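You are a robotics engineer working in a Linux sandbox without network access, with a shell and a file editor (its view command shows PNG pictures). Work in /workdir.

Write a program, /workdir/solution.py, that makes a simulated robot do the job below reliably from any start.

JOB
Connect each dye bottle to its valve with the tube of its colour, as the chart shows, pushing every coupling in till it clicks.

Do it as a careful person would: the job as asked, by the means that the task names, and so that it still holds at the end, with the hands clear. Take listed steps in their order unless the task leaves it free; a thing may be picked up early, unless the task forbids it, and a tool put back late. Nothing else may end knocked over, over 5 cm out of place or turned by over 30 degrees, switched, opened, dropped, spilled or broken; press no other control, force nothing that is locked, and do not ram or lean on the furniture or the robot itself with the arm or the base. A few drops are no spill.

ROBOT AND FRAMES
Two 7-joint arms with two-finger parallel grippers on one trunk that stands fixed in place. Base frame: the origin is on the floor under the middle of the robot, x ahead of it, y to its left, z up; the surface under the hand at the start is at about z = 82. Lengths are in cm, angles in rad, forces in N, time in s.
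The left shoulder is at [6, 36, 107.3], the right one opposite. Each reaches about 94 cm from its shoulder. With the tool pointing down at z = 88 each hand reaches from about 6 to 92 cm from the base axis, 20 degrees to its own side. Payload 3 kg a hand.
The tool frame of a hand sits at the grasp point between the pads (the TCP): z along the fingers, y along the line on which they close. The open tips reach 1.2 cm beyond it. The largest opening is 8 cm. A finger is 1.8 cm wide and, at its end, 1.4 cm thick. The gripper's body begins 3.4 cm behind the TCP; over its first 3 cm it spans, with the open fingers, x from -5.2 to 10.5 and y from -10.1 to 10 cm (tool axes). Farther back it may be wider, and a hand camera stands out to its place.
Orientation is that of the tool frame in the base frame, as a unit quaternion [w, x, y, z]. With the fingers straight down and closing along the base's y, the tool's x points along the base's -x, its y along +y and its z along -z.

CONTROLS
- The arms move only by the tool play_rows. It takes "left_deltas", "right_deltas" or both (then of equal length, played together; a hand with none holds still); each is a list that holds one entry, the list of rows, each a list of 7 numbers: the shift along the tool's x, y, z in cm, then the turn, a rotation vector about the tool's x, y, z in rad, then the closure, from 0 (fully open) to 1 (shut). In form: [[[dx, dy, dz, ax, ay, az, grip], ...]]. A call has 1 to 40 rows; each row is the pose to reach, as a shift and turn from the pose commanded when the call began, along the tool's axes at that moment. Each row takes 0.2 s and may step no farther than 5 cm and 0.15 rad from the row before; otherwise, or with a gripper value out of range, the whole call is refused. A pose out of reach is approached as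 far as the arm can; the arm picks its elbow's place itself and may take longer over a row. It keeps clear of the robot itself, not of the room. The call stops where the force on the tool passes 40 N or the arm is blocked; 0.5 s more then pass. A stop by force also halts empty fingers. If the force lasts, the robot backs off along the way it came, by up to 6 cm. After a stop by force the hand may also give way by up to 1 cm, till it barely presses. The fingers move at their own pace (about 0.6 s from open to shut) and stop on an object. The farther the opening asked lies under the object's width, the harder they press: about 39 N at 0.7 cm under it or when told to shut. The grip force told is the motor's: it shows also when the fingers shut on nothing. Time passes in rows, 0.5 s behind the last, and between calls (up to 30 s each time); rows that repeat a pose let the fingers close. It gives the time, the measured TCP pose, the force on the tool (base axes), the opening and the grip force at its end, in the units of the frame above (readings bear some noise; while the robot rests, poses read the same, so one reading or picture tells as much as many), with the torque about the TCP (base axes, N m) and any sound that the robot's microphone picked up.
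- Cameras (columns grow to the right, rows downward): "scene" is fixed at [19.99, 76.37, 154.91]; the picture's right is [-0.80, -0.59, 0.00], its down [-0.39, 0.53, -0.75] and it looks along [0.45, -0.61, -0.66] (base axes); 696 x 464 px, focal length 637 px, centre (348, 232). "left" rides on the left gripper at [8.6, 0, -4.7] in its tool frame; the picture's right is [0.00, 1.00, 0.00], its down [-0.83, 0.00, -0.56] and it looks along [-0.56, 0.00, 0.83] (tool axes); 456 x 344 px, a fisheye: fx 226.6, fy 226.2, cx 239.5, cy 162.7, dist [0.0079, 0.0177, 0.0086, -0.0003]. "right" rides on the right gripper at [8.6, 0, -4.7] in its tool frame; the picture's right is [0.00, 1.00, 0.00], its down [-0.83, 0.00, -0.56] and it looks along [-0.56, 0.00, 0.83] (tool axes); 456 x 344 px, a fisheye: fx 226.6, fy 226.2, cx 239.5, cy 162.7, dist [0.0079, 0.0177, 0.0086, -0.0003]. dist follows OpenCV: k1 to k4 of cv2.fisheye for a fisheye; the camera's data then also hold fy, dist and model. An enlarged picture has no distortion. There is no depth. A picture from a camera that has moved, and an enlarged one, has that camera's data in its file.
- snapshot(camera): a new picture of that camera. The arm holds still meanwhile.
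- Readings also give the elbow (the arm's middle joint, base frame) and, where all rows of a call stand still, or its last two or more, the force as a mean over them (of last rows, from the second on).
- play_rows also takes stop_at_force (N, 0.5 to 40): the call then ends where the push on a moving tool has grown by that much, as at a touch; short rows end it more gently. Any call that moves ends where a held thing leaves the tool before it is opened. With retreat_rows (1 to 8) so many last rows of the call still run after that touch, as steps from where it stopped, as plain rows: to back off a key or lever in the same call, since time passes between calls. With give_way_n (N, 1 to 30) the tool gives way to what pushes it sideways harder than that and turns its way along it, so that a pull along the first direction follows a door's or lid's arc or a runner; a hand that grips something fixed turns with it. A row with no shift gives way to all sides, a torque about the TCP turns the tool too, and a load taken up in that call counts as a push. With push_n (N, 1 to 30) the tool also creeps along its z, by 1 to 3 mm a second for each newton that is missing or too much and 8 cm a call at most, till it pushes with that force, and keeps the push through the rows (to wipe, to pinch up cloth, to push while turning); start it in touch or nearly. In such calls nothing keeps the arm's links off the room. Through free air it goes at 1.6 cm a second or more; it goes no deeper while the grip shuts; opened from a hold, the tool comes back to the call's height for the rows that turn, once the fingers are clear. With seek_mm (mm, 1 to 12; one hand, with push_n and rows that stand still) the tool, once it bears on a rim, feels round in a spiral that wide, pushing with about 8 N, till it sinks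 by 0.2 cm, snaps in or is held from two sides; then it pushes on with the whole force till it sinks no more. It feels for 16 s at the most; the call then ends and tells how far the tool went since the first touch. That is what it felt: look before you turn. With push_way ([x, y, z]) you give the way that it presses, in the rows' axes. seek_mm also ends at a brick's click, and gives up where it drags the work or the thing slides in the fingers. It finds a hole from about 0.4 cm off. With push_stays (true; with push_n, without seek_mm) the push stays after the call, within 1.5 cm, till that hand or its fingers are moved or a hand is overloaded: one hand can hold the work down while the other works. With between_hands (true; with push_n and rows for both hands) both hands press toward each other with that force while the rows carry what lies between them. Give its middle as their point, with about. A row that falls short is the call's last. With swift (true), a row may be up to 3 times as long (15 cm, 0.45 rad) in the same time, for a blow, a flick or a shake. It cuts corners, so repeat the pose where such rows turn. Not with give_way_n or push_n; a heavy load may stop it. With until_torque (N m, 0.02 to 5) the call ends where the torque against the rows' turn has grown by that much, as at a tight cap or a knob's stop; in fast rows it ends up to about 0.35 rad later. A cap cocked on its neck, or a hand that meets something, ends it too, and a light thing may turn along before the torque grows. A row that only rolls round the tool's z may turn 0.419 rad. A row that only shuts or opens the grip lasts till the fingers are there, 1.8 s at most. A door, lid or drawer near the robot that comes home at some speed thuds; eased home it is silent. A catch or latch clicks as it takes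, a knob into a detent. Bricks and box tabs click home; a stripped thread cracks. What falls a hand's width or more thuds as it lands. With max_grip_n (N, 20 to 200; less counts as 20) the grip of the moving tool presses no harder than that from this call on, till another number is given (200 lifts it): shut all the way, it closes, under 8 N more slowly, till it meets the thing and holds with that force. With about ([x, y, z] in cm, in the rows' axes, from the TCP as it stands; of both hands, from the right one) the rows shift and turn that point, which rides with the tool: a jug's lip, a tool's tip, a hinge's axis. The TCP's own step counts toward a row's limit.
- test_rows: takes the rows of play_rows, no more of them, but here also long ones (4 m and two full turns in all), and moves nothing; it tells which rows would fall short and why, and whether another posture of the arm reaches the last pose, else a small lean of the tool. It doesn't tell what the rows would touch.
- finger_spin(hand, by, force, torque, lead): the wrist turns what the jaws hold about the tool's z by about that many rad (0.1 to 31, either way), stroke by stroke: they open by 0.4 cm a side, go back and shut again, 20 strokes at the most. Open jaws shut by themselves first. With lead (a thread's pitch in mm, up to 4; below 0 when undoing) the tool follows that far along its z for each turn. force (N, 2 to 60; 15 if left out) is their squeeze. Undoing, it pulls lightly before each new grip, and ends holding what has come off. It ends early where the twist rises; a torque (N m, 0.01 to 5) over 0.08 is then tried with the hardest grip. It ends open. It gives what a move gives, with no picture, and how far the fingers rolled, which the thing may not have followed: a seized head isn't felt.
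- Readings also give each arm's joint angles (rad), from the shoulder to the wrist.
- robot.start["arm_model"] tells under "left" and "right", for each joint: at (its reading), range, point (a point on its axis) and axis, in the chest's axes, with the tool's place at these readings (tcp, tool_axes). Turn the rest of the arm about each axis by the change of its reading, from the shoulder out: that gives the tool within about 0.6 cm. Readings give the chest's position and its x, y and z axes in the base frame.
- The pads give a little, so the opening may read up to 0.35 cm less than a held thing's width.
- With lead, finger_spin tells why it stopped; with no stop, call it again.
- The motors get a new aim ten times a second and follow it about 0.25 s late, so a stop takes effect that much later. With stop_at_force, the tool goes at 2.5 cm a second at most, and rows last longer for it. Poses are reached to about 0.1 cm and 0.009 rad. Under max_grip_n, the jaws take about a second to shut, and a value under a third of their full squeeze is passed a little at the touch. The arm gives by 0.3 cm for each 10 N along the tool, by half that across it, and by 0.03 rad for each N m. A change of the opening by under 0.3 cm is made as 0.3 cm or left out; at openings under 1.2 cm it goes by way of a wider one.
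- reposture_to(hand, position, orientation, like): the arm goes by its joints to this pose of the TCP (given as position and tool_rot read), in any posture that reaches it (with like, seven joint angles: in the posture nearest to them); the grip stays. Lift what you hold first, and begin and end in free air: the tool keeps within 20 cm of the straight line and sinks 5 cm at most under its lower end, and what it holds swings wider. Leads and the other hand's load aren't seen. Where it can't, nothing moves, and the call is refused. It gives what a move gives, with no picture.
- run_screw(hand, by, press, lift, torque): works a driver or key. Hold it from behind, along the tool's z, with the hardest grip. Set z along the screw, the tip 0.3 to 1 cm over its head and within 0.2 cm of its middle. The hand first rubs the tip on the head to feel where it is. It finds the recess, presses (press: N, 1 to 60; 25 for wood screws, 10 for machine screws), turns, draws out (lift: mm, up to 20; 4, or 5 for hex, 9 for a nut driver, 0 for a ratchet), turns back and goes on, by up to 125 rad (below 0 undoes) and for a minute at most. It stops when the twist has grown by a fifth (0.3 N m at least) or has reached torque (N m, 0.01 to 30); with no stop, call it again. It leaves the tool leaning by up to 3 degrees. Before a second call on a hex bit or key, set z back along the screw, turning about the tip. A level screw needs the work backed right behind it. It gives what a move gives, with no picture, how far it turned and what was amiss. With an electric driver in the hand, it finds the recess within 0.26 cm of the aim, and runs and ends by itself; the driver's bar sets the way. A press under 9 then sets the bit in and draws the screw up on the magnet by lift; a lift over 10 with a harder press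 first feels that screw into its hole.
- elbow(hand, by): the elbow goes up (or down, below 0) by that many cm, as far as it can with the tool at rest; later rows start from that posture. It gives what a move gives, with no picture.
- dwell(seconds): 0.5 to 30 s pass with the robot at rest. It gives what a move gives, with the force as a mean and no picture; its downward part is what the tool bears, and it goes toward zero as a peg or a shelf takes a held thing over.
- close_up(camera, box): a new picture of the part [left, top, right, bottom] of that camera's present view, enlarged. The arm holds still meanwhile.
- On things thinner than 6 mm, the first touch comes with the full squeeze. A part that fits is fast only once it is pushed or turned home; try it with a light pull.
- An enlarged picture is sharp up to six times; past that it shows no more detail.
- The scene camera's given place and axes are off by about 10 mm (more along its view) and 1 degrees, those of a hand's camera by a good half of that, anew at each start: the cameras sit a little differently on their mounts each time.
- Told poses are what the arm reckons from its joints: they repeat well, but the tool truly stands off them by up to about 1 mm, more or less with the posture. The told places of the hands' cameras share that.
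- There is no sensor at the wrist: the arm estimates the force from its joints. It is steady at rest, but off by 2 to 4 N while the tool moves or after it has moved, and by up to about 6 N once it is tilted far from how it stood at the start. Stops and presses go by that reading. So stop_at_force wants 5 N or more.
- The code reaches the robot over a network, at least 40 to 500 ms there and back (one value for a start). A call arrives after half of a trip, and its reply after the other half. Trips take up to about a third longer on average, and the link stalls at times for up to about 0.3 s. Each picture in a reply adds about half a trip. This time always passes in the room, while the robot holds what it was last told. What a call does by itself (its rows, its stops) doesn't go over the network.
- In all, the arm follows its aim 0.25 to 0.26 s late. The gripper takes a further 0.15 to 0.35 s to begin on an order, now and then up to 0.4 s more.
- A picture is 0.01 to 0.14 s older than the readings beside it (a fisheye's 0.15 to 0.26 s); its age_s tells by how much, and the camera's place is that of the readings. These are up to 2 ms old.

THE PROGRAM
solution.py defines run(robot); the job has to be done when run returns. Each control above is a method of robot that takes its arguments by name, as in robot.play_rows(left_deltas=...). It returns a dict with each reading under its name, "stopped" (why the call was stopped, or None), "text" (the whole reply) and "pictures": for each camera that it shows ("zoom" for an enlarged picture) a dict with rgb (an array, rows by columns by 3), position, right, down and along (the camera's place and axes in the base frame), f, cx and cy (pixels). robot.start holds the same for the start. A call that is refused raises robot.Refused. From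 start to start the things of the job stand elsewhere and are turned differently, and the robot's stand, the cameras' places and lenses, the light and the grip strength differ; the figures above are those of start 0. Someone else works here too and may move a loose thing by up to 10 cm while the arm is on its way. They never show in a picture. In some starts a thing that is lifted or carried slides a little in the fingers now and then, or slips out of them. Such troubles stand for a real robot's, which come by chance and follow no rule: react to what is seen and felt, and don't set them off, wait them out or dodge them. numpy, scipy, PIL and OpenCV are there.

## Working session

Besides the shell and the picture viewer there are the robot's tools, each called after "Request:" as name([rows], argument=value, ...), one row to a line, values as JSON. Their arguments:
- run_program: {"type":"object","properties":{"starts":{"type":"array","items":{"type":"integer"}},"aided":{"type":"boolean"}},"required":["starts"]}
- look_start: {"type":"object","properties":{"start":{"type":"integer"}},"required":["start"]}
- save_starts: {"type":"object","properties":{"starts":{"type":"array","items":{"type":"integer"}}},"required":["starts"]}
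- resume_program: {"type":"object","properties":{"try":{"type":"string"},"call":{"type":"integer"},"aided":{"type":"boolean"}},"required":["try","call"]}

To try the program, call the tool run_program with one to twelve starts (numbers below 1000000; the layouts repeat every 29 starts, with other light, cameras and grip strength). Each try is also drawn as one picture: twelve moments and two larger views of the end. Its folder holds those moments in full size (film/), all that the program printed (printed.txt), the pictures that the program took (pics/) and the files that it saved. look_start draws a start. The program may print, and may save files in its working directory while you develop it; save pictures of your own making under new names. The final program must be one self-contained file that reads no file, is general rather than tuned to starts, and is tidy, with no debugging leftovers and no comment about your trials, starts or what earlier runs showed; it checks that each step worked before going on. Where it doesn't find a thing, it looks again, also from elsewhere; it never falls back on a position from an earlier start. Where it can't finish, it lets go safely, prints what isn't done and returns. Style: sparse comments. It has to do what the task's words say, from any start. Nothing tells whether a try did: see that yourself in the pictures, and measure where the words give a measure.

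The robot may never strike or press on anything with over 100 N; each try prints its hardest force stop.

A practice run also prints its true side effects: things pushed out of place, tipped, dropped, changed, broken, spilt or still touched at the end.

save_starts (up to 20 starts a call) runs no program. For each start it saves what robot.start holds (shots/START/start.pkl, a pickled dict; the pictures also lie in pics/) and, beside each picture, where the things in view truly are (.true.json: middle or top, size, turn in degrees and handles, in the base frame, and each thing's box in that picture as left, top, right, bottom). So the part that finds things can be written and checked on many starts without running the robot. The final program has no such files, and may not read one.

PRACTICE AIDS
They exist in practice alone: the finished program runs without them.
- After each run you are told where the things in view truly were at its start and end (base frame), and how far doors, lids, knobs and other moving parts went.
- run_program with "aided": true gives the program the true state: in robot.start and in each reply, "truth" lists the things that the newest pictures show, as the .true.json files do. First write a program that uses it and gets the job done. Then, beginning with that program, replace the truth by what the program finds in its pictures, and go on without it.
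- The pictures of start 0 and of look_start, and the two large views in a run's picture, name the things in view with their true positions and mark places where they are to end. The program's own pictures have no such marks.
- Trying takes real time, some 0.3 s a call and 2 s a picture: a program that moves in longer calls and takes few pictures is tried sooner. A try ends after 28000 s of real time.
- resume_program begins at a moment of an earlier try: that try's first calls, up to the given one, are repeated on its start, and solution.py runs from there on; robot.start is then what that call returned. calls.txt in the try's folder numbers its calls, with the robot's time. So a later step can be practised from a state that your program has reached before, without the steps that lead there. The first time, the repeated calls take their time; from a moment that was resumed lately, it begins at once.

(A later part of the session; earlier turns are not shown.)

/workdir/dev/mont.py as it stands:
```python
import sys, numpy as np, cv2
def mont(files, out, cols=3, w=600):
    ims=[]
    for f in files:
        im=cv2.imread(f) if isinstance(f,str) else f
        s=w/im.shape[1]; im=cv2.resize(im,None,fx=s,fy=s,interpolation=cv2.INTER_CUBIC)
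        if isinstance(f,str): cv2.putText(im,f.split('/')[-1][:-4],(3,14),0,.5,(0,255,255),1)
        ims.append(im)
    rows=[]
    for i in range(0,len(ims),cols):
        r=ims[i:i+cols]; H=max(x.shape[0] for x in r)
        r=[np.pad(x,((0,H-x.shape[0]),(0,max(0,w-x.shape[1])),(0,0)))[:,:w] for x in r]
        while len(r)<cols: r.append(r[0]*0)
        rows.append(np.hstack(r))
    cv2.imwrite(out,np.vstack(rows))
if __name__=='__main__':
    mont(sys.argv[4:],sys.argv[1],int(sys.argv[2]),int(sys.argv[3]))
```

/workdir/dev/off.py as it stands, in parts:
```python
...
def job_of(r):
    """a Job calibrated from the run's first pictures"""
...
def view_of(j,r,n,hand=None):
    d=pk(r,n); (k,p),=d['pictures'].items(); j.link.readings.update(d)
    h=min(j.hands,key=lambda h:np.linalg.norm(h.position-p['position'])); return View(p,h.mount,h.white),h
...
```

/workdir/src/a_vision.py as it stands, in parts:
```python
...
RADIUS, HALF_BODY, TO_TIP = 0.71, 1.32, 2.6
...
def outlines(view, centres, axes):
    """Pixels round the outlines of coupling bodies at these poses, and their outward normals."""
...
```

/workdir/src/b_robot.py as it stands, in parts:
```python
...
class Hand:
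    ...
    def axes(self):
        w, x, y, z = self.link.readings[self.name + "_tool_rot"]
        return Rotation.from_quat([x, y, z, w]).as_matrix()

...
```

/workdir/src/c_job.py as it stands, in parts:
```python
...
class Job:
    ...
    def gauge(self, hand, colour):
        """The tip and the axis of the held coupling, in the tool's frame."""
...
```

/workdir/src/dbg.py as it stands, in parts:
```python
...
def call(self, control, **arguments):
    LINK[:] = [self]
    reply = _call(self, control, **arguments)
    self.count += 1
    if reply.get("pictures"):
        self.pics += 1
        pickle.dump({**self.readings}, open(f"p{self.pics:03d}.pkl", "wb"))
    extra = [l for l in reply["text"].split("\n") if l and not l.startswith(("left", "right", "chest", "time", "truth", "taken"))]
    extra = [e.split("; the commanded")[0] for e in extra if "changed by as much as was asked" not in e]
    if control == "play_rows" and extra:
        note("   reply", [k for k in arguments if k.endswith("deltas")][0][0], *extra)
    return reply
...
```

```bash
cd /workdir; cat > dev/l.sh <<'E'
#!/bin/sh
# l.sh RUN [pattern to drop]
grep -v -E "${2:-^$}" /workdir/runs/$1/log.txt | sed -E 's/ (blu|ora|red|yel|gre|pur)\([-0-9]+,[-0-9]+,1.[123],-?[0-9]\)//g; s/stopped in row [0-9]+ \((left|right) hand\)://; s/the (left|right) tool went since the first touch/went/; s/it sank and bears again, or is held from two sides/sank/; s/, /,/g; s/\.0\b//g' | cut -c1-${3:-190}
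E
chmod +x dev/l.sh; dev/l.sh 020_start0 "survey|width|side"
```

```text
#1 p0 t2 rough [59.5,1.5,84.6] 0.86
#29 p13 t40 scene [59.2,2.04,84.66] 82.06 82.03
#32 p14 t46 seen purple [80.1,-25.5,82.94] [0.89,-0.46,-0.07] [20.87,-27.56,-1.72] 0 [None,5.72]
#32 p14 t46 seen purple [78.02,-28.97,82.91] [0.88,-0.47,-0.07] [18.79,-31.04,-1.75] 0 [None,0.01]
#32 p14 t46 ADVANCE purple [3] right 3 0
#34 p15 t49 spot [-6,-14.5,-0.9] 0.26
#37 p16 t54 near purple [77.47,-28.91,83.28] [0.86,-0.52,-0.02] 0.94
#40 p16 t60 touch right 0 0.05 [-0.54,0.35,0] 2.22 False [0.01,-0.01,-0.05]
#44 p16 t69 top [-5.95,-22.56,34.48] [-6.01,-22.5,-0.9] gre(10,-45,1.1,-33) gre(12,-41,1.1,-33) red(14,-38,1.1,-32) red(16,-34,1.1,-32)
#45 p16 t72 landed [-5.98,-22.48,9.48] gre(10,-45,1.1,-33) gre(12,-41,1.1,-33) red(14,-38,1.1,-32) red(16,-34,1.1,-32)
#47 p17 t75 track [0.14,-0.06,-0.03] 0.29 [0,1,2,3,4,5,6,7,11] 12 4
#50 p17 t82    reply l stops so far: 1  the arm was blocked (arm near the other arm)
#50 p17 t82 hold [-0.07,0.01,0.47] [0.2,-0.7,0.6]
#51 p18 t82 track [-0,-0.01,0] 0.31 [0,1,2,4,5,6,7,11] 12 4
#52 p18 t84    reply r stops so far: 1
#53 p19 t84 gauge purple [55.03,-0.11,92.89] [0.95,0,-0.31] 0.87 [0.48,0.03,-0.62] [1,0,0.04] 1.3
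#54 p19 t86    reply r stops so far: 1
#55 p19 t87    reply r stops so far: 1
#55 p19 t87 aim [0,0.31,-0] purple [55.84,-0.17,85.26] socket [59.35,-0.13,84.63]
#56 p19 t90 push False [0.61,0.04,0.09] purple [56.9,-0.13,85.36]
#57 p19 t92    reply r stops so far: 1
#58 p19 t94    reply r stops so far: 1
#59 p19 t96    reply r stops so far: 1
#60 p20 t96 track [-0.01,0.04,0] 0.31 [0,1,2,4,5,6,7,11] 12 3
#61 p20 t98    reply r stops so far: 1
#62 p21 t98 gauge purple [55.05,-0.05,92.92] [0.96,0.01,-0.28] 0.9 [0.46,0.01,-0.59] [1,0.01,0.06] 1.3
#63 p21 t100    reply r stops so far: 1
#64 p21 t101    reply r stops so far: 1
#64 p21 t101 aim [-0,0.29,-0] purple [55.92,-0.1,85.27] socket [59.34,-0.09,84.63]
#65 p21 t106 push True [1.09,-0.01,0.16] purple [57.4,-0.12,85.41]
#66 p21 t108    reply r stops so far: 1
#67 p21 t109    reply r stops so far: 1
#68 p21 t111    reply l stops so far: 1
#69 p21 t115    reply l stops so far: 1
#69 p21 t115 ends gre(10,-45,1.2,-33) gre(12,-41,1.2,-33) red(14,-38,1.2,-32) red(16,-34,1.2,-32)
#69 p21 t115 ROUND [3] [3] ['snap']
#70 p21 t116    reply r stops so far: 1
#71 p21 t119    reply r stops so far: 1
#72 p22 t119 seen green [71.53,-39.01,82.93] [0.84,-0.54,-0] [11.98,-41.09,-1.7] 0 [None,0] TRUE ([71.4,-39.2,83.2],-33,0)
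#72 p22 t119 seen green [69.45,-42.46,82.95] [0.86,-0.52,-0] [9.88,-44.52,-1.68] 0 [None,5.31] TRUE ([69.4,-42.6,83.2],-33,0)
#72 p22 t119 ADVANCE green [1,9] right 9 0 TRUE ([71.4,-39.2,83.2],-33,0) ([69.4,-42.6,83.2],-33,0)
#73 p22 t123    reply r stops so far: 1
#74 p23 t123 spot [-6,6.5,-0.9] 0.21
#75 p23 t127    reply r stops so far: 1
#76 p23 t128    reply r stops so far: 1
#77 p24 t128 near green [71.35,-39.07,83.27] [0.84,-0.54,-0.01] 0.96 TRUE ([71.4,-39.2,83.2],-33,0)
#78 p24 t130    reply r stops so far: 1
#79 p24 t132    reply r stops so far: 1
#80 p24 t134    reply r stops so far: 1
#80 p24 t134 touch right 0 0.01 [-0.57,0.35,0] 3.02 True [0.03,0.05,-0.03]
#81 p24 t136    reply r stops so far: 1
#82 p24 t138    reply r stops so far: 1
#83 p24 t140    reply r stops so far: 1
#84 p24 t147    reply r stops so far: 1
#84 p24 t147 top [-6.05,14.51,34.5] [-5.96,14.5,-0.9] gre(-5,15,36.6,1) gre(-9,14,2.4,18) red(14,-38,1.2,-32) red(16,-34,1.2,-32)
#85 p24 t151    reply r stops so far: 1
#85 p24 t151 landed [-5.92,14.57,9.48] gre(-2,12,0.7,6) gre(-5,15,11.2,1) red(14,-38,1.2,-32) red(16,-34,1.2,-32)
#86 p24 t153    reply r stops so far: 1
#87 p25 t153 track [0,-0.03,0] 0.24 [0,1,2,4,5,6,7,11] 11 4
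#88 p25 t157    reply l stops so far: 1
#89 p25 t159    reply l stops so far: 1
#90 p25 t160    reply l stops so far: 2  the arm was blocked (arm near the other arm)
#90 p25 t160 hold [-0.01,0.06,0.35] [0.2,-1.4,1]
#91 p26 t160 track [0.02,0,0] 0.25 [0,1,2,4,5,6,7,11] 11 4
#92 p26 t162    reply r stops so far: 2
#93 p27 t162 gauge green [55.09,-0.03,92.75] [0.96,0.02,-0.27] 0.89 [0.59,0.02,-0.74] [1,0.01,0.07] 1.27 TRUE ([55.3,0,92.5],-1,15)
#94 p27 t164    reply r stops so far: 2
#95 p27 t166    reply r stops so far: 2
#95 p27 t166 aim [-0,0.28,-0] green [63.97,-0.13,91.63] socket [67.66,-0.08,90.83] TRUE ([64.7,-0.1,90.7],0,-1)
#96 p27 t170 push True [1.21,-0.01,0.22] green [65.73,-0.12,91.83] TRUE ([66.4,-0.1,90.8],0,2)
#97 p27 t173    reply r stops so far: 2
#98 p27 t175    reply r stops so far: 2
#99 p27 t176    reply l stops so far: 2
#100 p27 t180    reply l stops so far: 2
#100 p27 t180 ends gre(-3,10,0.7,77) red(14,-38,1.2,-32) red(16,-34,1.2,-32)
#101 p27 t183    reply r stops so far: 2
#102 p27 t187    reply l stops so far: 2
#103 p28 t187 seen green [55.96,11.42,83.08] [0.23,0.97,-0.01] [-3.35,9.45,-1.55] 0 [3.06,3.06] TRUE ([56.1,11.7,82.7],77,0)
#103 p28 t187 seen green [51.11,-4.52,82.94] [-0.77,-0.64,-0] [-8.27,-6.47,-1.69] 0.88 [None,None] TRUE ([56.1,11.7,82.7],77,0)
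#103 p28 t187 ADVANCE green [1] left 1 0 TRUE ([66.4,-0.1,90.8],0,1) ([56.1,11.7,82.7],77,0)
#104 p28 t189    reply l stops so far: 2
#105 p28 t190    reply l stops so far: 2
#106 p29 t190 near green [55.88,11.39,83.03] [0.23,0.97,-0.02] 1 TRUE ([56.1,11.7,82.7],77,0)
#107 p29 t192    reply l stops so far: 2
#108 p29 t194    reply l stops so far: 2
#109 p29 t196    reply l stops so far: 2
#109 p29 t196 touch left 0 2.79 [0.29,0.35,0] 5.1 False [0.03,-0.05,-0.3]
#110 p29 t198    reply l stops so far: 2
#111 p29 t199    reply l stops so far: 2
#112 p29 t201    reply l stops so far: 2
#113 p30 t201 track [-0.15,0.07,0.03] 0.1 [0,1,4,5,10,11] 10 3
#114 p30 t206    reply r stops so far: 2
#115 p30 t207    reply r stops so far: 2
#116 p30 t210    reply r stops so far: 2
#116 p30 t210 hold [-0.06,-0.04,-0.05] [1.9,-0.7,20.5]
#117 p31 t210 track [0.02,-0.01,0] 0.1 [0,1,2,4,5,10,11] 10 3
#118 p31 t212    reply l stops so far: 2
#119 p32 t212 gauge green [55.71,8.44,92.78] [0.93,-0.01,-0.36] 0.93 [1.28,0.12,-0.52] [1,-0.01,-0.02] 1.32 TRUE ([55.9,8.3,92.6],247,22)
#120 p32 t214    reply l stops so far: 2
#121 p32 t215    reply l stops so far: 2
#121 p32 t215 aim [0.01,0.37,-0] green [54.85,8.17,85.21] socket [59.21,8.33,84.66] TRUE ([56.3,8.2,84.6],183,0)
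#122 p32 t220 push True [1.57,0.11,0.05] green [56.89,8.31,85.21] TRUE ([58.3,8.3,84.6],181,0)
#123 p32 t221    reply l stops so far: 2
#124 p32 t223    reply l stops so far: 2
#125 p32 t225    reply r stops so far: 2
#126 p32 t229    reply r stops so far: 2
#126 p32 t229 ends red(14,-38,1.1,-32) red(16,-34,1.1,-32)
#126 p32 t229 ROUND [1,9] [1,3,9] ['snap','snap','snap']
#127 p32 t230    reply l stops so far: 2
#128 p32 t232    reply l stops so far: 2
#129 p32 t236    reply r stops so far: 2
#130 p33 t236 seen yellow [81.14,-88.73,83.16] [0.67,-0.74,0.01] [21.77,-90.8,-1.5] 1.57 [None,None] TRUE ([63.6,19.5,83.2],0,0)
#131 p33 t238    reply r stops so far: 2
#132 p34 t238 seen yellow [80.41,-73.83,83.15] [0.67,-0.74,0] [21.06,-75.9,-1.51] 1.56 [None,4.9] TRUE ([63.6,19.5,83.2],0,0)
#133 p34 t240    reply r stops so far: 2
#134 p35 t240 seen yellow [75.93,-61.65,83.01] [0.77,-0.63,-0.01] [16.61,-63.71,-1.65] 1.2 [None,0.23] TRUE ([63.6,19.5,83.2],0,0)
#134 p35 t240 ADVANCE yellow [0,7] right None 0 TRUE ([63.6,23.5,83.2],0,0) ([63.6,19.5,83.2],0,0)
#135 p35 t244    reply r stops so far: 2
#136 p36 t244 spot [-6,-19,-0.9] 0.5
#137 p36 t249    reply r stops so far: 2
#138 p36 t250    reply r stops so far: 2
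#139 p37 t250 near yellow [75.97,-61.64,83.07] [0.69,-0.72,-0.02] 0 TRUE ([63.6,19.5,83.2],0,0)
#139 p37 t250 TROUBLE the yellow coupling is not as it seemed red(14,-38,1.1,-32) red(16,-34,1.1,-32)
#140 p37 t252    reply r stops so far: 2
#141 p37 t255    reply r stops so far: 2
#142 p37 t258    reply r stops so far: 2
#143 p38 t258 seen yellow [81.07,-88.94,83.12] [0.67,-0.74,0] [21.7,-91.01,-1.54] 1.57 [None,None] TRUE ([63.6,19.5,83.2],0,0)
#143 p38 t258 seen yellow [75.93,-89.63,83.16] [-0.81,-0.59,-0.05] [16.56,-91.7,-1.5] 0.08 [None,None] TRUE ([63.6,19.5,83.2],0,0)
#144 p38 t261    reply r stops so far: 2
#145 p39 t261 seen yellow [80.68,-74.28,82.99] [0.63,-0.78,-0.01] [21.33,-76.35,-1.67] 1.54 [None,4.71] TRUE ([63.6,19.5,83.2],0,0)
#145 p39 t261 seen yellow [74.95,-74.89,82.98] [-0.36,-0.93,-0.05] [15.6,-76.95,-1.68] 0.98 [None,4.72] TRUE ([63.6,19.5,83.2],0,0)
#146 p39 t263    reply r stops so far: 2
#147 p40 t263 seen yellow [75.85,-61.69,83.01] [0.71,-0.71,-0.01] [16.52,-63.75,-1.65] 1.29 [None,0.37] TRUE ([63.6,19.5,83.2],0,0)
#148 p40 t266    reply r stops so far: 2
#149 p40 t269    reply l stops so far: 2
#150 p41 t269 seen yellow [63.5,23.78,83.09] [1,0.01,-0] [4.32,21.73,-1.57] 0 [2.22,None] TRUE ([63.6,23.5,83.2],0,0)
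#150 p41 t269 seen yellow [63.61,19.83,83] [1,0.02,-0] [4.43,17.79,-1.66] 0 [None,None] TRUE ([63.6,19.5,83.2],0,0)
#150 p41 t269 ADVANCE yellow [0,7] left 0 0 TRUE ([63.6,23.5,83.2],0,0) ([63.6,19.5,83.2],0,0)
#151 p41 t272    reply l stops so far: 2
#152 p42 t272 spot [-10,8,-0.9] 0.69
#153 p42 t274    reply l stops so far: 2
#154 p42 t275    reply l stops so far: 2
#155 p43 t275 near yellow [63.23,23.56,83.4] [1,0.02,0.02] 1 TRUE ([63.6,23.5,83.2],0,0)
#156 p43 t277    reply l stops so far: 2
#157 p43 t278    reply l stops so far: 2
#158 p43 t281    reply l stops so far: 2
#158 p43 t281 touch left 0 2.56 [-0.61,0.35,0] 3.72 False [-0,0.02,-0.18]
#159 p43 t282    reply l stops so far: 3,the hardest at 40 N  the force on the tool passed its limit at 40 N (the readings are from after the stop)
#160 p43 t284    reply l stops so far: 3,the hardest at 40 N
#161 p43 t286    reply l stops so far: 3,the hardest at 40 N
#162 p43 t289    reply l stops so far: 3,the hardest at 40 N
#162 p43 t289 top [-9.98,16.02,34.36] [-9.99,16,-0.9] red(14,-38,1.1,-32) red(16,-34,1.1,-32) yel(-13,17,2.8,18) yel(-9,16,36.7,2)
#163 p43 t292    reply l stops so far: 3,the hardest at 40 N
#163 p43 t292 landed [-10.12,15.88,9.41] red(14,-38,1.1,-32) red(16,-34,1.1,-32) yel(-6,17,1.1,20) yel(-9,16,11.2,0)
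#164 p43 t294    reply l stops so far: 3,the hardest at 40 N
#165 p44 t294 track [0.13,0.08,0] -0.48 [0,2,4,8,10,11] 9 4
#166 p44 t298    reply r stops so far: 3,the hardest at 40 N
#167 p44 t299    reply r stops so far: 3,the hardest at 40 N
#168 p44 t302    reply r stops so far: 3,the hardest at 40 N
#168 p44 t302 hold [-0.05,-0.08,-0.04] [2.4,-1.4,18.9]
#169 p45 t302 track [0.01,-0.02,0] -0.47 [0,2,4,5,8,10] 9 3
#170 p45 t304    reply l stops so far: 3,the hardest at 40 N
#171 p46 t304 gauge yellow [55.66,12.68,92.71] [0.95,-0.01,-0.32] 0.99 [0.96,0.09,-0.61] [1,-0,0.02] 1.3 TRUE ([55.9,12.6,92.5],-3,19)
#172 p46 t306    reply l stops so far: 3,the hardest at 40 N
#173 p46 t308    reply l stops so far: 3,the hardest at 40 N
#173 p46 t308 aim [-0.01,0.33,0] yellow [55.45,12.56,85.27] socket [59.44,12.59,84.66] TRUE ([56.7,12.5,84.5],0,1)
#174 p46 t312 push True [1.38,0.04,0.03] yellow [57.28,12.56,85.32] TRUE ([58.5,12.5,84.6],-1,0)
#175 p46 t314    reply l stops so far: 3,the hardest at 40 N
#176 p46 t316    reply l stops so far: 3,the hardest at 40 N
#177 p46 t317    reply r stops so far: 3,the hardest at 40 N
#178 p46 t321    reply r stops so far: 3,the hardest at 40 N
#178 p46 t321 ends red(14,-38,1.1,-32) red(17,-34,1.1,-32) yel(-7,17,1.1,65)
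#179 p46 t322    reply l stops so far: 3,the hardest at 40 N
#180 p46 t324    reply l stops so far: 3,the hardest at 40 N
#181 p47 t324 seen yellow [52.82,19.5,83.13] [0.41,0.91,0.02] [-6.68,17.35,-1.53] 0 [8.01,0.5] TRUE ([52.8,19.6,83.2],65,1)
#181 p47 t324 seen yellow [49.42,12.55,83] [-0.8,-0.6,-0.05] [-10.02,10.37,-1.66] 2.38 [0.22,0.22] TRUE ([52.8,19.6,83.2],65,1)
#182 p47 t327    reply l stops so far: 3,the hardest at 40 N
#183 p47 t332    reply r stops so far: 3,the hardest at 40 N
#184 p48 t332 seen yellow [53.04,19.36,83.13] [0.42,0.91,-0.04] [-6.45,17.21,-1.53] 0 [9.11,0.63] TRUE ([52.8,19.6,83.2],65,1)
#184 p48 t332 seen yellow [49.56,12.25,82.96] [0.82,0.57,-0] [-9.88,10.08,-1.7] 0.42 [0,0] TRUE ([52.8,19.6,83.2],65,1)
#184 p48 t332 ADVANCE yellow [7] right None 0 TRUE ([58.5,12.5,84.6],-1,0) ([52.8,19.6,83.2],65,1)
#185 p48 t334    reply r stops so far: 3,the hardest at 40 N
#186 p49 t334 spot [-10,8,-0.9] 0.68
#187 p49 t337    reply r stops so far: 3,the hardest at 40 N
#188 p49 t338    reply r stops so far: 3,the hardest at 40 N
#189 p50 t338 near yellow [49.38,12.38,83.4] [0.84,0.54,-0.04] 0.2 TRUE ([52.8,19.6,83.2],65,1)
#189 p50 t338 TROUBLE the yellow coupling is not as it seemed red(14,-38,1.1,-32) red(17,-34,1.1,-32) yel(-7,17,1.1,65)
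#190 p50 t340    reply r stops so far: 3,the hardest at 40 N
#191 p50 t344    reply r stops so far: 3,the hardest at 40 N
#192 p50 t346    reply l stops so far: 3,the hardest at 40 N
#193 p51 t346 seen yellow [52.86,19.51,83.14] [0.42,0.91,0.01] [-6.64,17.36,-1.52] 0 [7.16,0.5] TRUE ([52.8,19.6,83.2],65,1)
#193 p51 t346 seen yellow [49.37,12.48,83.01] [0.81,0.58,0.03] [-10.07,10.3,-1.65] 1.93 [0.03,0.03] TRUE ([52.8,19.6,83.2],65,1)
#194 p51 t350    reply l stops so far: 3,the hardest at 40 N
#195 p51 t354    reply r stops so far: 3,the hardest at 40 N
#196 p52 t354 seen yellow [53.05,19.37,83.14] [0.42,0.91,-0.05] [-6.45,17.22,-1.53] 0 [7.92,0.59] TRUE ([52.8,19.6,83.2],65,1)
#196 p52 t354 seen yellow [49.61,12.34,82.97] [0.82,0.57,0] [-9.83,10.16,-1.69] 0.44 [0,0] TRUE ([52.8,19.6,83.2],65,1)
#196 p52 t354 ADVANCE yellow [7] right None 0 TRUE ([58.5,12.5,84.6],-1,0) ([52.8,19.6,83.2],65,1)
#197 p52 t357    reply r stops so far: 3,the hardest at 40 N
#198 p53 t357 spot [-10,8,-0.9] 0.73
#199 p53 t361    reply r stops so far: 3,the hardest at 40 N
#200 p53 t362    reply r stops so far: 3,the hardest at 40 N
#201 p54 t362 near yellow [52.86,19.24,83.41] [0.42,0.91,-0.03] 1 TRUE ([52.8,19.6,83.2],65,1)
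#202 p54 t364    reply r stops so far: 3,the hardest at 40 N
#203 p54 t365    reply r stops so far: 3,the hardest at 40 N
#204 p54 t368    reply r stops so far: 3,the hardest at 40 N
#204 p54 t368 touch right 0 4.97 [1.77,0.35,0] 3.72 True [0.02,0.07,-0.16]
#205 p54 t370    reply r stops so far: 3,the hardest at 40 N
#206 p54 t371    reply r stops so far: 3,the hardest at 40 N
#207 p54 t374    reply r stops so far: 3,the hardest at 40 N
#208 p54 t376    reply r stops so far: 3,the hardest at 40 N
#209 p54 t377    reply r stops so far: 3,the hardest at 40 N
#210 p54 t379    reply r stops so far: 3,the hardest at 40 N
#211 p54 t380    reply r stops so far: 3,the hardest at 40 N
#211 p54 t380 laid [-10,8,-0.9] red(14,-38,1.1,-32) red(17,-34,1.1,-32) yel(-6,6,0.9,-25)
#211 p54 t380 ends red(14,-38,1.1,-32) red(17,-34,1.1,-32) yel(-6,6,0.9,-25)
#212 p54 t381    reply r stops so far: 3,the hardest at 40 N
#213 p54 t385    reply r stops so far: 3,the hardest at 40 N
#214 p54 t388    reply l stops so far: 3,the hardest at 40 N
#215 p55 t388 seen yellow [52.8,8.58,83.04] [0.98,-0.18,-0.02] [-6.6,6.43,-1.62] 0 [0.59,0.59] TRUE ([53.1,8.4,83],-25,17)
#215 p55 t388 seen yellow [48.46,13.82,82.95] [0.94,0.34,-0] [-10.99,11.64,-1.71] 0.73 [1.88,1.88] TRUE ([53.1,8.4,83],-25,17)
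#215 p55 t388 ADVANCE yellow [7] left 7 0 TRUE ([58.5,12.5,84.6],-1,0) ([53.1,8.4,83],-25,17)
#216 p55 t391    reply l stops so far: 3,the hardest at 40 N
#217 p55 t392    reply l stops so far: 3,the hardest at 40 N
#218 p56 t392 near yellow [52.78,8.59,83.3] [0.93,-0.25,-0.28] 0.89 TRUE ([53.1,8.4,83],-25,17)
#219 p56 t394    reply l stops so far: 3,the hardest at 40 N
#220 p56 t395    reply l stops so far: 3,the hardest at 40 N
#221 p56 t397    reply l stops so far: 3,the hardest at 40 N
#221 p56 t397 touch left 0 0.34 [-0.68,0.35,0] 3.96 False [-0.01,-0,-0.48]
#222 p56 t399    reply l stops so far: 3,the hardest at 40 N
#223 p56 t401    reply l stops so far: 3,the hardest at 40 N
#224 p56 t403    reply l stops so far: 3,the hardest at 40 N
#225 p57 t403 track [0.07,0.11,0] -0.16 [2,4,5,10,11] 8 3
#226 p57 t407    reply r stops so far: 3,the hardest at 40 N
#227 p57 t408    reply r stops so far: 3,the hardest at 40 N
#228 p57 t411    reply r stops so far: 3,the hardest at 40 N
#228 p57 t411 hold [-0.03,-0.03,-0.02] [0.6,1.6,20.2]
#229 p58 t411 track [-0.06,-0.09,0] -0.67 [2,4,5,10,11] 8 3
#230 p58 t413    reply l stops so far: 3,the hardest at 40 N
#231 p59 t413 gauge yellow [55.66,8.54,93.06] [0.86,-0.03,-0.51] 0.92 [0.82,0.07,-0.26] [0.98,-0.01,-0.18] 1.32 TRUE ([56,8.4,92.6],-15,36)
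#232 p59 t415    reply l stops so far: 3,the hardest at 40 N
#233 p59 t417    reply l stops so far: 3,the hardest at 40 N
#233 p59 t417 aim [-0,0.53,-0] yellow [63.7,8.35,91.03] socket [67.74,8.32,90.86] TRUE ([65.1,8.3,90.7],-3,5)
#234 p59 t423 push False [0.6,-0.06,0.36] yellow [64.88,8.22,91.33] TRUE ([66.3,8.2,91],-2,5)
#235 p59 t425    reply l stops so far: 3,the hardest at 40 N
#236 p59 t426    reply l stops so far: 3,the hardest at 40 N
#237 p59 t428    reply l stops so far: 3,the hardest at 40 N
#238 p60 t428 track [0.23,0.02,0] -1.28 [2,4,5,10,11] 8 3
#239 p60 t429    reply l stops so far: 3,the hardest at 40 N
#240 p61 t429 gauge yellow [55.86,8.55,93.2] [0.86,-0.03,-0.51] 0.92 [0.82,0.05,-0.28] [0.98,-0.01,-0.18] 1.32 TRUE ([56.2,8.5,92.7],-14,35)
#241 p61 t431    reply l stops so far: 3,the hardest at 40 N
#242 p61 t433    reply l stops so far: 3,the hardest at 40 N
#242 p61 t433 aim [-0.01,0.53,-0] yellow [64.11,8.42,90.96] socket [68.03,8.25,90.86] TRUE ([65.5,8.4,90.6],-3,5)
#243 p61 t438 push False [0.46,-0,0.38] yellow [65.03,8.26,91.37] TRUE ([66.4,8.2,91],-2,4)
#244 p61 t440    reply l stops so far: 3,the hardest at 40 N
#245 p61 t441    reply l stops so far: 3,the hardest at 40 N
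#246 p61 t443    reply l stops so far: 3,the hardest at 40 N
#247 p62 t443 track [-0.04,0.06,0] -1.53 [2,4,5,10,11] 8 3
#248 p62 t445    reply l stops so far: 3,the hardest at 40 N
#249 p63 t445 gauge yellow [55.91,8.6,93.05] [0.87,-0.03,-0.5] 1 [0.84,0.03,-0.3] [0.99,-0,-0.16] 1.32 TRUE ([56.2,8.5,92.6],-11,33)
#250 p63 t447    reply l stops so far: 3,the hardest at 40 N
#251 p63 t449    reply l stops so far: 3,the hardest at 40 N
#251 p63 t449 aim [-0.02,0.51,-0] yellow [64.07,8.33,91.01] socket [68.02,8.27,90.86] TRUE ([65.5,8.3,90.6],-2,4)
#252 p63 t454 push False [0.57,-0.06,0.38] yellow [65.12,8.26,91.4] TRUE ([66.5,8.2,91],-2,4)
#253 p63 t456    reply l stops so far: 3,the hardest at 40 N
#253 p63 t456 TROUBLE the yellow coupling doesn't click home red(15,-38,1.1,-32) red(17,-34,1.1,-32) yel(4,6,8.5,-2)
#254 p63 t458    reply r stops so far: 3,the hardest at 40 N
#255 p63 t462    reply r stops so far: 3,the hardest at 40 N
#256 p63 t463    reply l stops so far: 3,the hardest at 40 N
#257 p63 t465    reply l stops so far: 3,the hardest at 40 N
#258 p63 t466    reply l stops so far: 3,the hardest at 40 N
#259 p63 t468    reply l stops so far: 3,the hardest at 40 N
#260 p63 t470    reply l stops so far: 3,the hardest at 40 N
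#261 p63 t471    reply l stops so far: 3,the hardest at 40 N
#261 p63 t471 laid [-7.42,6.56,-1.1] red(15,-38,1.1,-32) red(17,-34,1.1,-32) yel(-6,5,0.9,-36)
#262 p63 t472    reply l stops so far: 3,the hardest at 40 N
#263 p63 t476    reply l stops so far: 3,the hardest at 40 N
#264 p63 t480    reply l stops so far: 3,the hardest at 40 N
#265 p64 t480 seen yellow [53.49,7.33,83.08] [0.94,-0.33,-0] [-6.2,4.97,-1.58] 0 [0.68,0.68] TRUE ([53.6,7.2,83],-36,18)
#265 p64 t480 seen yellow [48.81,13.12,82.95] [0.9,0.43,-0.03] [-11.04,10.63,-1.71] 2.16 [0.35,0.35] TRUE ([53.6,7.2,83],-36,18)
#265 p64 t480 seen yellow [50.74,8.8,82.99] [0.51,-0.86,-0.01] [-9,6.37,-1.67] 3.37 [0.04,0.04] TRUE ([53.6,7.2,83],-36,18)
#265 p64 t480 ADVANCE yellow [7] left 7 0 TRUE ([58.9,12.7,84.6],-2,0) ([53.6,7.2,83],-36,18)
#266 p64 t483    reply l stops so far: 3,the hardest at 40 N
#267 p64 t484    reply l stops so far: 3,the hardest at 40 N
#268 p65 t484 near yellow [53.25,7.36,83.37] [0.91,-0.28,-0.3] 1 TRUE ([53.6,7.2,83],-36,18)
#269 p65 t486    reply l stops so far: 3,the hardest at 40 N
#270 p65 t487    reply l stops so far: 3,the hardest at 40 N
#271 p65 t490    reply l stops so far: 3,the hardest at 40 N
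#271 p65 t490 touch left 0 0.64 [0.12,0.35,0] 3.96 False [-0.01,0.01,-0.5]
#272 p65 t492    reply l stops so far: 3,the hardest at 40 N
#273 p65 t494    reply l stops so far: 3,the hardest at 40 N
#274 p65 t495    reply l stops so far: 3,the hardest at 40 N
#275 p66 t495 track [0.04,-0,0] -2.1 [2,4,5,10,11] 8 3
#276 p66 t500    reply r stops so far: 3,the hardest at 40 N
#277 p66 t501    reply r stops so far: 3,the hardest at 40 N
#278 p66 t504    reply r stops so far: 3,the hardest at 40 N
#278 p66 t504 hold [-0.07,-0.05,-0.04] [0.4,1.3,18.5]
#279 p67 t504 track [0.04,0.02,0] -1.8 [2,4,5,10,11] 8 4
#280 p67 t506    reply l stops so far: 3,the hardest at 40 N
#281 p68 t506 gauge yellow [56.09,8.66,93.02] [0.85,-0.04,-0.53] 1 [0.94,0.04,-0.31] [0.98,-0.01,-0.2] 1.33 TRUE ([56.4,8.6,92.6],-47,35)
#282 p68 t508    reply l stops so far: 3,the hardest at 40 N
#283 p68 t510    reply l stops so far: 3,the hardest at 40 N
#283 p68 t510 aim [-0.02,0.55,-0] yellow [64.06,8.28,90.98] socket [68.14,8.25,90.86] TRUE ([65.6,8.2,90.7],-6,3)
#284 p68 t515 push False [0.63,-0.09,0.29] yellow [65.18,8.2,91.27] TRUE ([66.7,8.2,90.9],-6,3)
#285 p68 t517    reply l stops so far: 3,the hardest at 40 N
#286 p68 t518    reply l stops so far: 3,the hardest at 40 N
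#287 p68 t520    reply l stops so far: 3,the hardest at 40 N
#288 p69 t520 track [0.15,0.04,0] -2.19 [2,4,5,10,11] 8 3
#289 p69 t522    reply l stops so far: 3,the hardest at 40 N
#290 p70 t522 gauge yellow [56.25,8.74,93.03] [0.85,-0.05,-0.52] 1 [0.95,0.04,-0.34] [0.98,-0.02,-0.2] 1.33 TRUE ([56.6,8.7,92.6],-46,34)
#291 p70 t524    reply l stops so far: 3,the hardest at 40 N
#292 p70 t526    reply l stops so far: 3,the hardest at 40 N
#292 p70 t526 aim [-0.02,0.55,-0] yellow [64.21,8.35,90.96] socket [68.32,8.24,90.86] TRUE ([65.7,8.3,90.6],-6,3)
#293 p70 t531    reply l went: [1.52,-0.15,0.1] heard: snap stops so far: 4,the hardest at 40 N  the force on the tool passed its limit at 40 N (the readings are from after the stop)
#293 p70 t531 push True [1.23,-0.04,0.11] yellow [65.95,8.23,91.11] TRUE ([67.4,8.2,90.8],-3,1)
#294 p70 t533    reply l stops so far: 4,the hardest at 40 N
#295 p70 t535    reply l stops so far: 4,the hardest at 40 N
#296 p70 t537    reply r stops so far: 4,the hardest at 40 N
#297 p70 t540    reply r stops so far: 4,the hardest at 40 N
#297 p70 t540 ends red(15,-38,1.1,-32) red(17,-34,1.1,-32)
#297 p70 t540 ROUND [0,7] [0,1,3,7,9] ['snap','snap','snap','snap','snap']
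#298 p70 t544    reply l stops so far: 4,the hardest at 40 N
#299 p70 t548    reply r stops so far: 4,the hardest at 40 N
#301 p71 t552    reply r stops so far: 4,the hardest at 40 N
```

View /workdir/runs/020_start0/film.png

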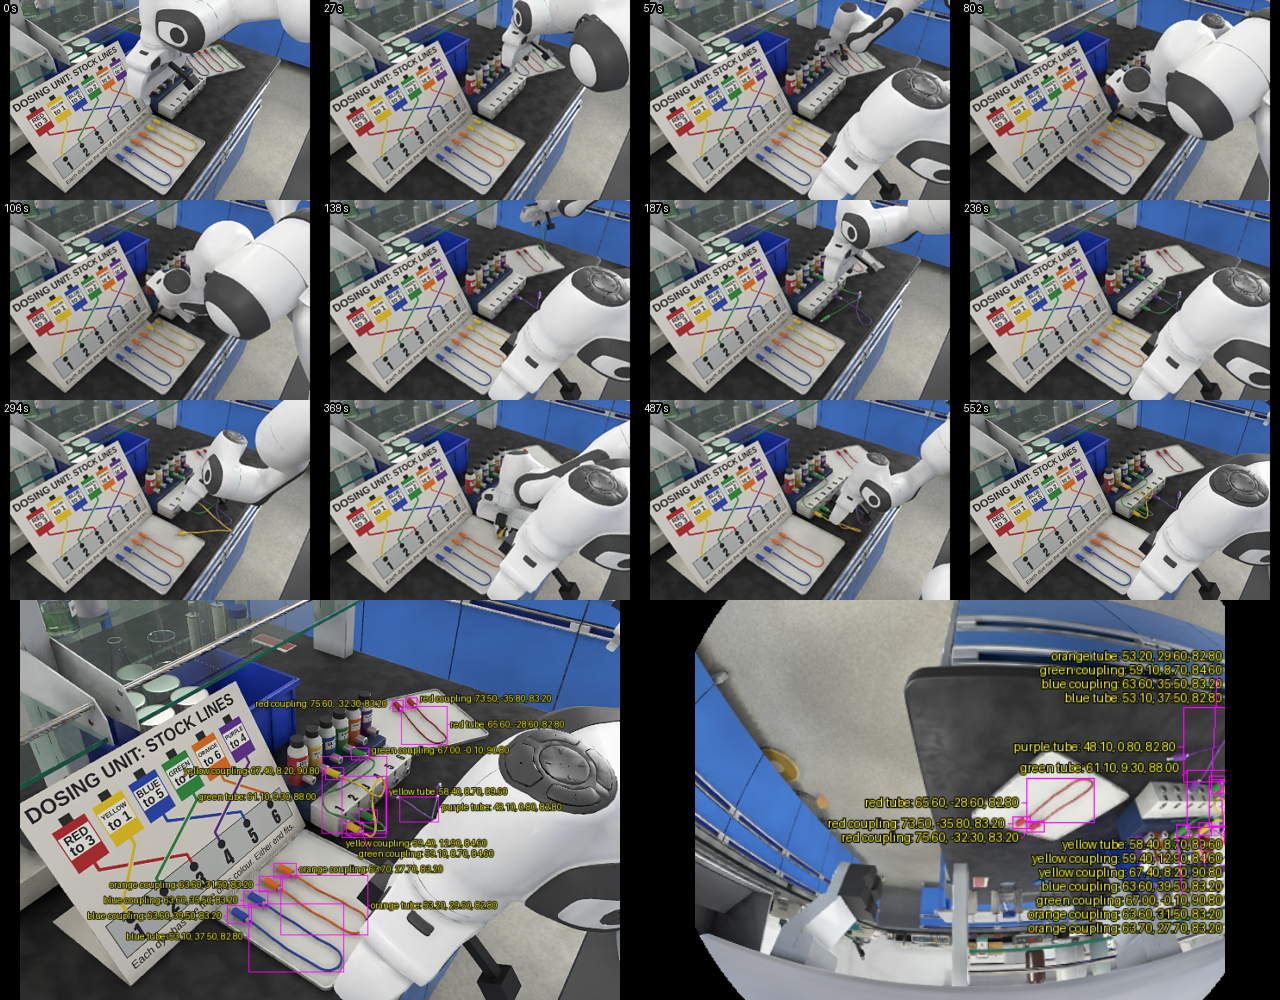

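```bash
cd /workdir && cat > dev/l.py <<'E'
import sys,re
# l.py RUN keep-pattern [from call] [to call] [width]
run,keep=sys.argv[1],sys.argv[2]; lo,hi,w=(list(map(int,sys.argv[3:]))+[0,9999,170][len(sys.argv)-3:])
for l in open(f'/workdir/runs/{run}/log.txt'):
    l=l.rstrip(); n=int(re.match(r'#(\d+)',l).group(1)) if l.startswith('#') else lo
    l=re.sub(r' stops so far: \d+(, the hardest at \d+ N)?','',l)
    if re.search(r'reply [lr]$',l) or not lo<=n<=hi or not re.search(keep,l): continue
    l=re.sub(r' (blu|ora|red|yel|gre|pur)\([-0-9]+,-?([2-5]\d|1[5-9]),1.[123],-?\d+\)','',l) if 'landed' not in l and 'laid' not in l else l
    for a,b in ((r'stopped in row \d+ \((left|right) hand\):',''),(r'the (left|right) tool went since the first touch','went'),('it sank and bears again, or is held from two sides','sank'),(', ',','),(r'\.0\b',''),(r'\(the readings.*',''),(r'; the commanded.*',''),(' +',' '),(r'\b0\.','.'),(r'-0\b(?!\.)','0')): l=re.sub(a,b,l)
    print(l[:w])
E
python - <<'E'
s=open('/workdir/src/dbg.py').read()
s=s.replace('"time", "truth", "taken"','"time", "truth", "taken", "stops so far"')
open('/workdir/src/dbg.py','w').write(s)
E
python dev/l.py 020_start2 "TROUBLE|reply|track|hold|push|harder|ADVANCE|rough|landed|spot|gauge" 0 9999 140 | head -90
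```

```text
#1 p0 t2 rough [66,-9.5,84.6] .84
#34 p15 t51 ADVANCE purple [3] right 3 0
#36 p16 t54 spot [-6,-7,-.9] .27
#47 p17 t76 landed [-5.95,-14.85,9.42] blu(2,34,1.1,-4) blu(3,38,1.1,-4) gre(6,-35,1.1,3) gre(6,-39,1.1,3) ora(2,26,1.1,-4) ora(2,30,1.1,-4)
#49 p18 t78 track [.07,.13,-.03] .51 [0,1,2,3,4,5,6,7,11] 12 3
#52 p18 t86 hold [0,-.07,-.05] [-6.4,.2,20]
#53 p19 t86 track [0,-.01,0] .52 [0,1,2,3,4,5,6,7,11] 12 3
#55 p20 t88 gauge purple [61.73,-10.54,92.63] [.88,-.06,-.48] .96 [.64,.14,-.89] [.99,-.06,-.15] 1.31
#58 p20 t97 reply r went: [.68,.08,.49] the force on the tool passed its limit at 40 N 
#58 p20 t97 push False [.7,.04,.51] purple [63.25,-10.84,86.04]
#62 p21 t102 track [.07,-.05,0] .79 [0,1,2,3,4,5,6,7,11] 12 3
#64 p22 t103 gauge purple [61.62,-10.64,92.68] [.87,-.01,-.49] .96 [.51,.13,-.83] [.99,-.02,-.16] 1.31
#67 p22 t117 reply r went: [3.4,-.3,.79] sank
#67 p22 t117 push False [3.21,-.37,.83] purple [65.98,-11.23,86.35]
#68 p22 t119 harder False [4.55,-.29,.75] purple [67.31,-11.13,86.27]
#72 p23 t126 track [3.3,-.18,0] 2.1 [6,7] 12 2
#72 p23 t126 TROUBLE the unit is not where it was
#83 p24 t148 rough [70.5,-9.5,84.6] .94
#86 p25 t152 track [-.67,.3,.05] 5.46 [0,1,2,3,4,5,7,8,9,10] 12 4
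#89 p26 t155 ADVANCE purple [3] right 3 0
#91 p27 t158 spot [-6,-5.5,-.9] .28
#102 p28 t180 landed [-6.86,-13.42,9.41] blu(1,34,1.2,-4) blu(2,38,1.2,-4) gre(-1,-35,1.2,3) gre(-2,-39,1.2,3) ora(0,27,1.2,-4) ora(1,30,1.2
#104 p29 t182 track [.02,0,0] 5.54 [0,1,2,3,4,5,6,7,11] 12 3
#107 p29 t191 hold [-.05,-.07,.01] [-5.1,.6,20.6]
#108 p30 t191 track [.04,-.01,0] 5.55 [0,1,2,3,4,5,6,7,11] 12 3
#110 p31 t193 gauge purple [65.95,-11.55,92.83] [.88,.06,-.47] 1 [.6,.14,-.67] [.99,-.03,-.14] 1.33
#113 p31 t204 reply r went: [.63,-.06,-.25] sank
#113 p31 t204 push False [.46,-.07,-.33] purple [67.32,-11.8,84.96]
#117 p32 t210 track [.01,-.02,0] 5.5 [0,1,2,3,4,5,6,7,11] 12 3
#119 p33 t212 gauge purple [65.84,-11.62,92.82] [.87,.05,-.48] 1 [.5,.17,-.66] [.99,-.03,-.16] 1.33
#122 p33 t222 reply r went: [.87,-.04,-.4] sank
#122 p33 t222 push False [.57,-.1,-.45] purple [67.54,-11.85,84.89]
#126 p34 t227 track [.17,0,0] 5.96 [0,1,2,3,4,5,6,7,11] 12 3
#128 p35 t229 gauge purple [66.06,-11.59,92.75] [.89,.08,-.45] 1 [.56,.14,-.67] [.99,-.01,-.11] 1.33
#131 p35 t240 reply r went: [.61,0,-.36] sank
#131 p35 t240 push False [.44,-.05,-.41] purple [67.53,-11.81,84.84]
#132 p35 t241 TROUBLE the purple coupling doesn't click home
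#144 p36 t266 ADVANCE purple [3] right 3 0
#146 p37 t268 spot [-6,-5.5,-.9] .28
#157 p38 t294 landed [-5.19,2.4,9.44] blu(1,34,1.2,-4) blu(2,38,1.2,-4) gre(-2,-35,1.2,3) gre(-2,-39,1.2,3) ora(0,27,1.2,-4) ora(1,31,1.2,-4
#159 p39 t295 track [-.06,.01,0] 5.81 [0,1,2,4,5,6,7,11] 12 3
#162 p39 t304 hold [.12,-.01,-.01] [-5.9,1,21]
#163 p40 t304 track [.01,0,0] 5.94 [0,1,2,4,5,6,7,11] 12 3
#165 p41 t305 gauge purple [65.65,-11.61,92.9] [.88,.06,-.47] .92 [.13,.16,-.69] [.99,-.03,-.14] 1.33
#168 p41 t317 reply r went: [.69,-.11,-.42] sank
#168 p41 t317 push False [.31,-.12,-.47] purple [67.78,-11.86,84.89]
#169 p41 t318 reply r the force on the tool passed its limit at 40 N 
#169 p41 t318 TROUBLE the right hand was stopped: the force on the tool passed its limit at 40 N 
#181 p42 t345 ADVANCE purple [3] right 3 0
#183 p43 t347 spot [-6,-5.5,-.9] .28
#194 p44 t372 landed [-5.29,2.43,9.44] blu(1,34,1.2,-4) blu(2,38,1.2,-4) gre(-2,-35,1.2,3) gre(-2,-39,1.2,3) ora(0,27,1.2,-4) ora(1,31,1.2,-
#196 p45 t374 track [.09,-.05,0] 5.94 [0,1,2,3,4,5,6,7,11] 12 3
#199 p45 t382 hold [.04,.14,.02] [-5.7,-.9,21.3]
#200 p46 t382 track [0,-.03,0] 5.91 [0,1,2,3,4,5,6,7,11] 12 3
#202 p47 t384 gauge purple [65.87,-11.69,93.03] [.89,.05,-.45] .96 [.24,.18,-.62] [.99,-.04,-.13] 1.33
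#205 p47 t394 reply r went: [1.01,.12,.11] heard: snap sank
#205 p47 t394 push True [1.21,-.02,-.05] purple [68.66,-11.77,85.2]
#212 p48 t406 ADVANCE green [1,9] right 9 0 TRUE ([71.8,-44.1,83.2],3,0) ([72,-48.1,83.2],3,0)
#214 p49 t410 spot [-10,9.5,-.9] .38
#225 p50 t437 landed [-9.15,17.46,9.43] blu(1,35,1.2,-4) blu(2,39,1.2,-4) gre(-4,15,.7,4) gre(-8,17,11.1,8) ora(0,27,1.2,-4) ora(1,31,1.2,-4
#227 p51 t439 track [.1,0,0] 6.23 [0,1,2,4,5,6,7,11] 11 4
#230 p51 t448 hold [.12,0,.01] [-3.1,1.2,20.1]
#231 p52 t448 track [-.01,-.01,0] 6.24 [0,1,2,4,5,6,7,11] 11 4
#233 p53 t450 gauge green [65.91,-11.78,92.31] [.86,.06,-.51] .85 [.4,.14,-1.28] [.98,-.03,-.18] 1.29 TRUE ([66.4,-11.9,92.4],4,10)
#236 p53 t465 reply r went: [1.18,.4,.81] sank
#236 p53 t465 push False [2,.33,1.03] green [77.45,-10.45,93.07] TRUE ([78.4,-10.3,92.2],13,-21)
#237 p53 t467 reply r the force on the tool passed its limit at 40 N 
#237 p53 t467 harder False [2.47,.51,.89] green [77.9,-10.22,92.93] TRUE ([78.8,-10.1,92.1],14,-24)
#241 p54 t473 track [.49,-.24,0] 7.82 [0,1,2,4,5,6,7,11] 11 4
#243 p55 t475 gauge green [66.45,-12.11,92.26] [.86,.09,-.5] .84 [.43,.15,-1.35] [.98,-.03,-.18] 1.29 TRUE ([66.9,-12.2,92.5],7,5)
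#246 p55 t495 reply r went: [4.86,1.28,1.27]
#246 p55 t495 push False [6.04,.66,1.35] green [81.89,-9.64,93.45] TRUE ([82.8,-9.5,92.8],17,-35)
#247 p55 t497 harder False [7.12,.97,1.58] green [82.91,-9.18,93.68] TRUE ([83.8,-9,93],18,-36)
#252 p56 t505 track [4.14,-.37,0] 9 [11] 11 3
#252 p56 t505 TROUBLE the unit is not where it was gre(-6,-2,11.9,13) gre(-7,8,.7,-88)
#263 p57 t528 rough [74.5,-11,84.6] .94
#266 p58 t532 track [-.67,.04,.05] 15.18 [0,1,2,4,5,7,8,9,10] 11 4
#273 p60 t548 ADVANCE green [1,9] right 9 0 TRUE ([71.7,-44.8,83.2],122,0) ([63.5,-13.6,82.8],266,3)
#275 p61 t550 spot [-8,12.5,-.9] .35
#286 p62 t577 landed [-10.06,4.79,9.39] blu(4,36,1.2,-4) blu(5,40,1.2,-4) gre(-10,18,.7,61) gre(-9,5,11.2,14) ora(1,29,1.2,-4) ora(2,33,1.2,
#288 p63 t579 track [.02,-.01,0] 15.16 [0,1,2,4,5,6,7,11] 11 4
#291 p63 t588 hold [-.01,.02,-.03] [-6.7,2.1,19.7]
#292 p64 t588 track [-.04,-.01,0] 15.18 [0,1,2,4,5,6,7,11] 11 4
#294 p65 t590 gauge green [69.89,-14.14,92.71] [.85,.19,-.49] .85 [.21,.12,-.94] [.99,-.04,-.16] 1.31 TRUE ([70.4,-14.1,92.7],199,15)
#297 p65 t600 reply r went: [1.26,.3,.62] sank
#297 p65 t600 push False [1.09,-.03,.64] green [80.61,-11.48,92.38] TRUE ([81.4,-11.2,91.7],195,-13)
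#298 p65 t601 reply r the force on the tool passed its limit at 40 N 
#298 p65 t601 harder False [1.19,.03,.61] green [80.69,-11.39,92.35] TRUE ([81.4,-11.2,91.6],195,-13)
#302 p66 t606 track [.35,-.1,0] 16.16 [0,1,2,4,5,6,7,11] 11 4
#304 p67 t608 gauge green [70.21,-14.35,92.75] [.84,.21,-.49] .87 [.17,.15,-.9] [.99,-.03,-.17] 1.31 TRUE ([70.8,-14.4,92.6],200,15)Exception ignored on flushing sys.stdout:
BrokenPipeError: [Errno 32] Broken pipe
```

```bash
cd /workdir && cat > dev/g.py <<'E'
exec(open('/workdir/dev/off.py').read())
def gauges(pat):
    for f in sorted(glob.glob(f'/workdir/runs/{pat}/log.txt')):
        r=f.split('/')[-2]
        for l in open(f):
            m=re.match(r'#\d+ p(\d+) t\d+ gauge (\w+)',l)
            if m: yield r,int(m.group(1)),m.group(2)
def truth_of(j,colour,p):
    ts=[t for t in j.link.readings['truth'] if t['name']==colour+' coupling' and np.linalg.norm(t['centre']-p)<3]
    return ts[0] if ts else None
def show(v,m,a,size=300,lab=''):
    im=np.ascontiguousarray((np.clip(v.image,0,1.1)**.7*235).astype(np.uint8)[...,::-1])
    for q in outlines(v,m[None],a[None])[0][0]: cv2.circle(im,tuple(np.round(q).astype(int).tolist()),2,(0,0,255),-1)
    im=np.ascontiguousarray(im[::-1,::-1]); cv2.putText(im,lab,(3,22),0,.8,(0,255,255),2); return im
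E
cat > /tmp/t12.py <<'E'
exec(open('/workdir/dev/g.py').read())
ims=[]; J={}
for r,n,c in [('020_start2',20,'purple'),('020_start2',31,'purple'),('020_start2',53,'green'),('020_start2',65,'green'),('020_start0',59,'yellow'),('020_start0',19,'purple'),('020_start0',27,'green'),('020_start0',46,'yellow')]:
    j=J.get(r) or J.setdefault(r,job_of(r)); v,h=view_of(j,r,n); h.look_at=lambda *a:v
    tip,ax=j.gauge(h,c); a=h.axes@ax; m=h.position+h.axes@tip-TO_TIP*a
    ims.append(show(v,m,a,lab=f'{r[9:]} p{n}'))
mont(ims,'/workdir/pics/m.png',4,350)
E
python /tmp/t12.py >/dev/null
```

```text
(no output)
```

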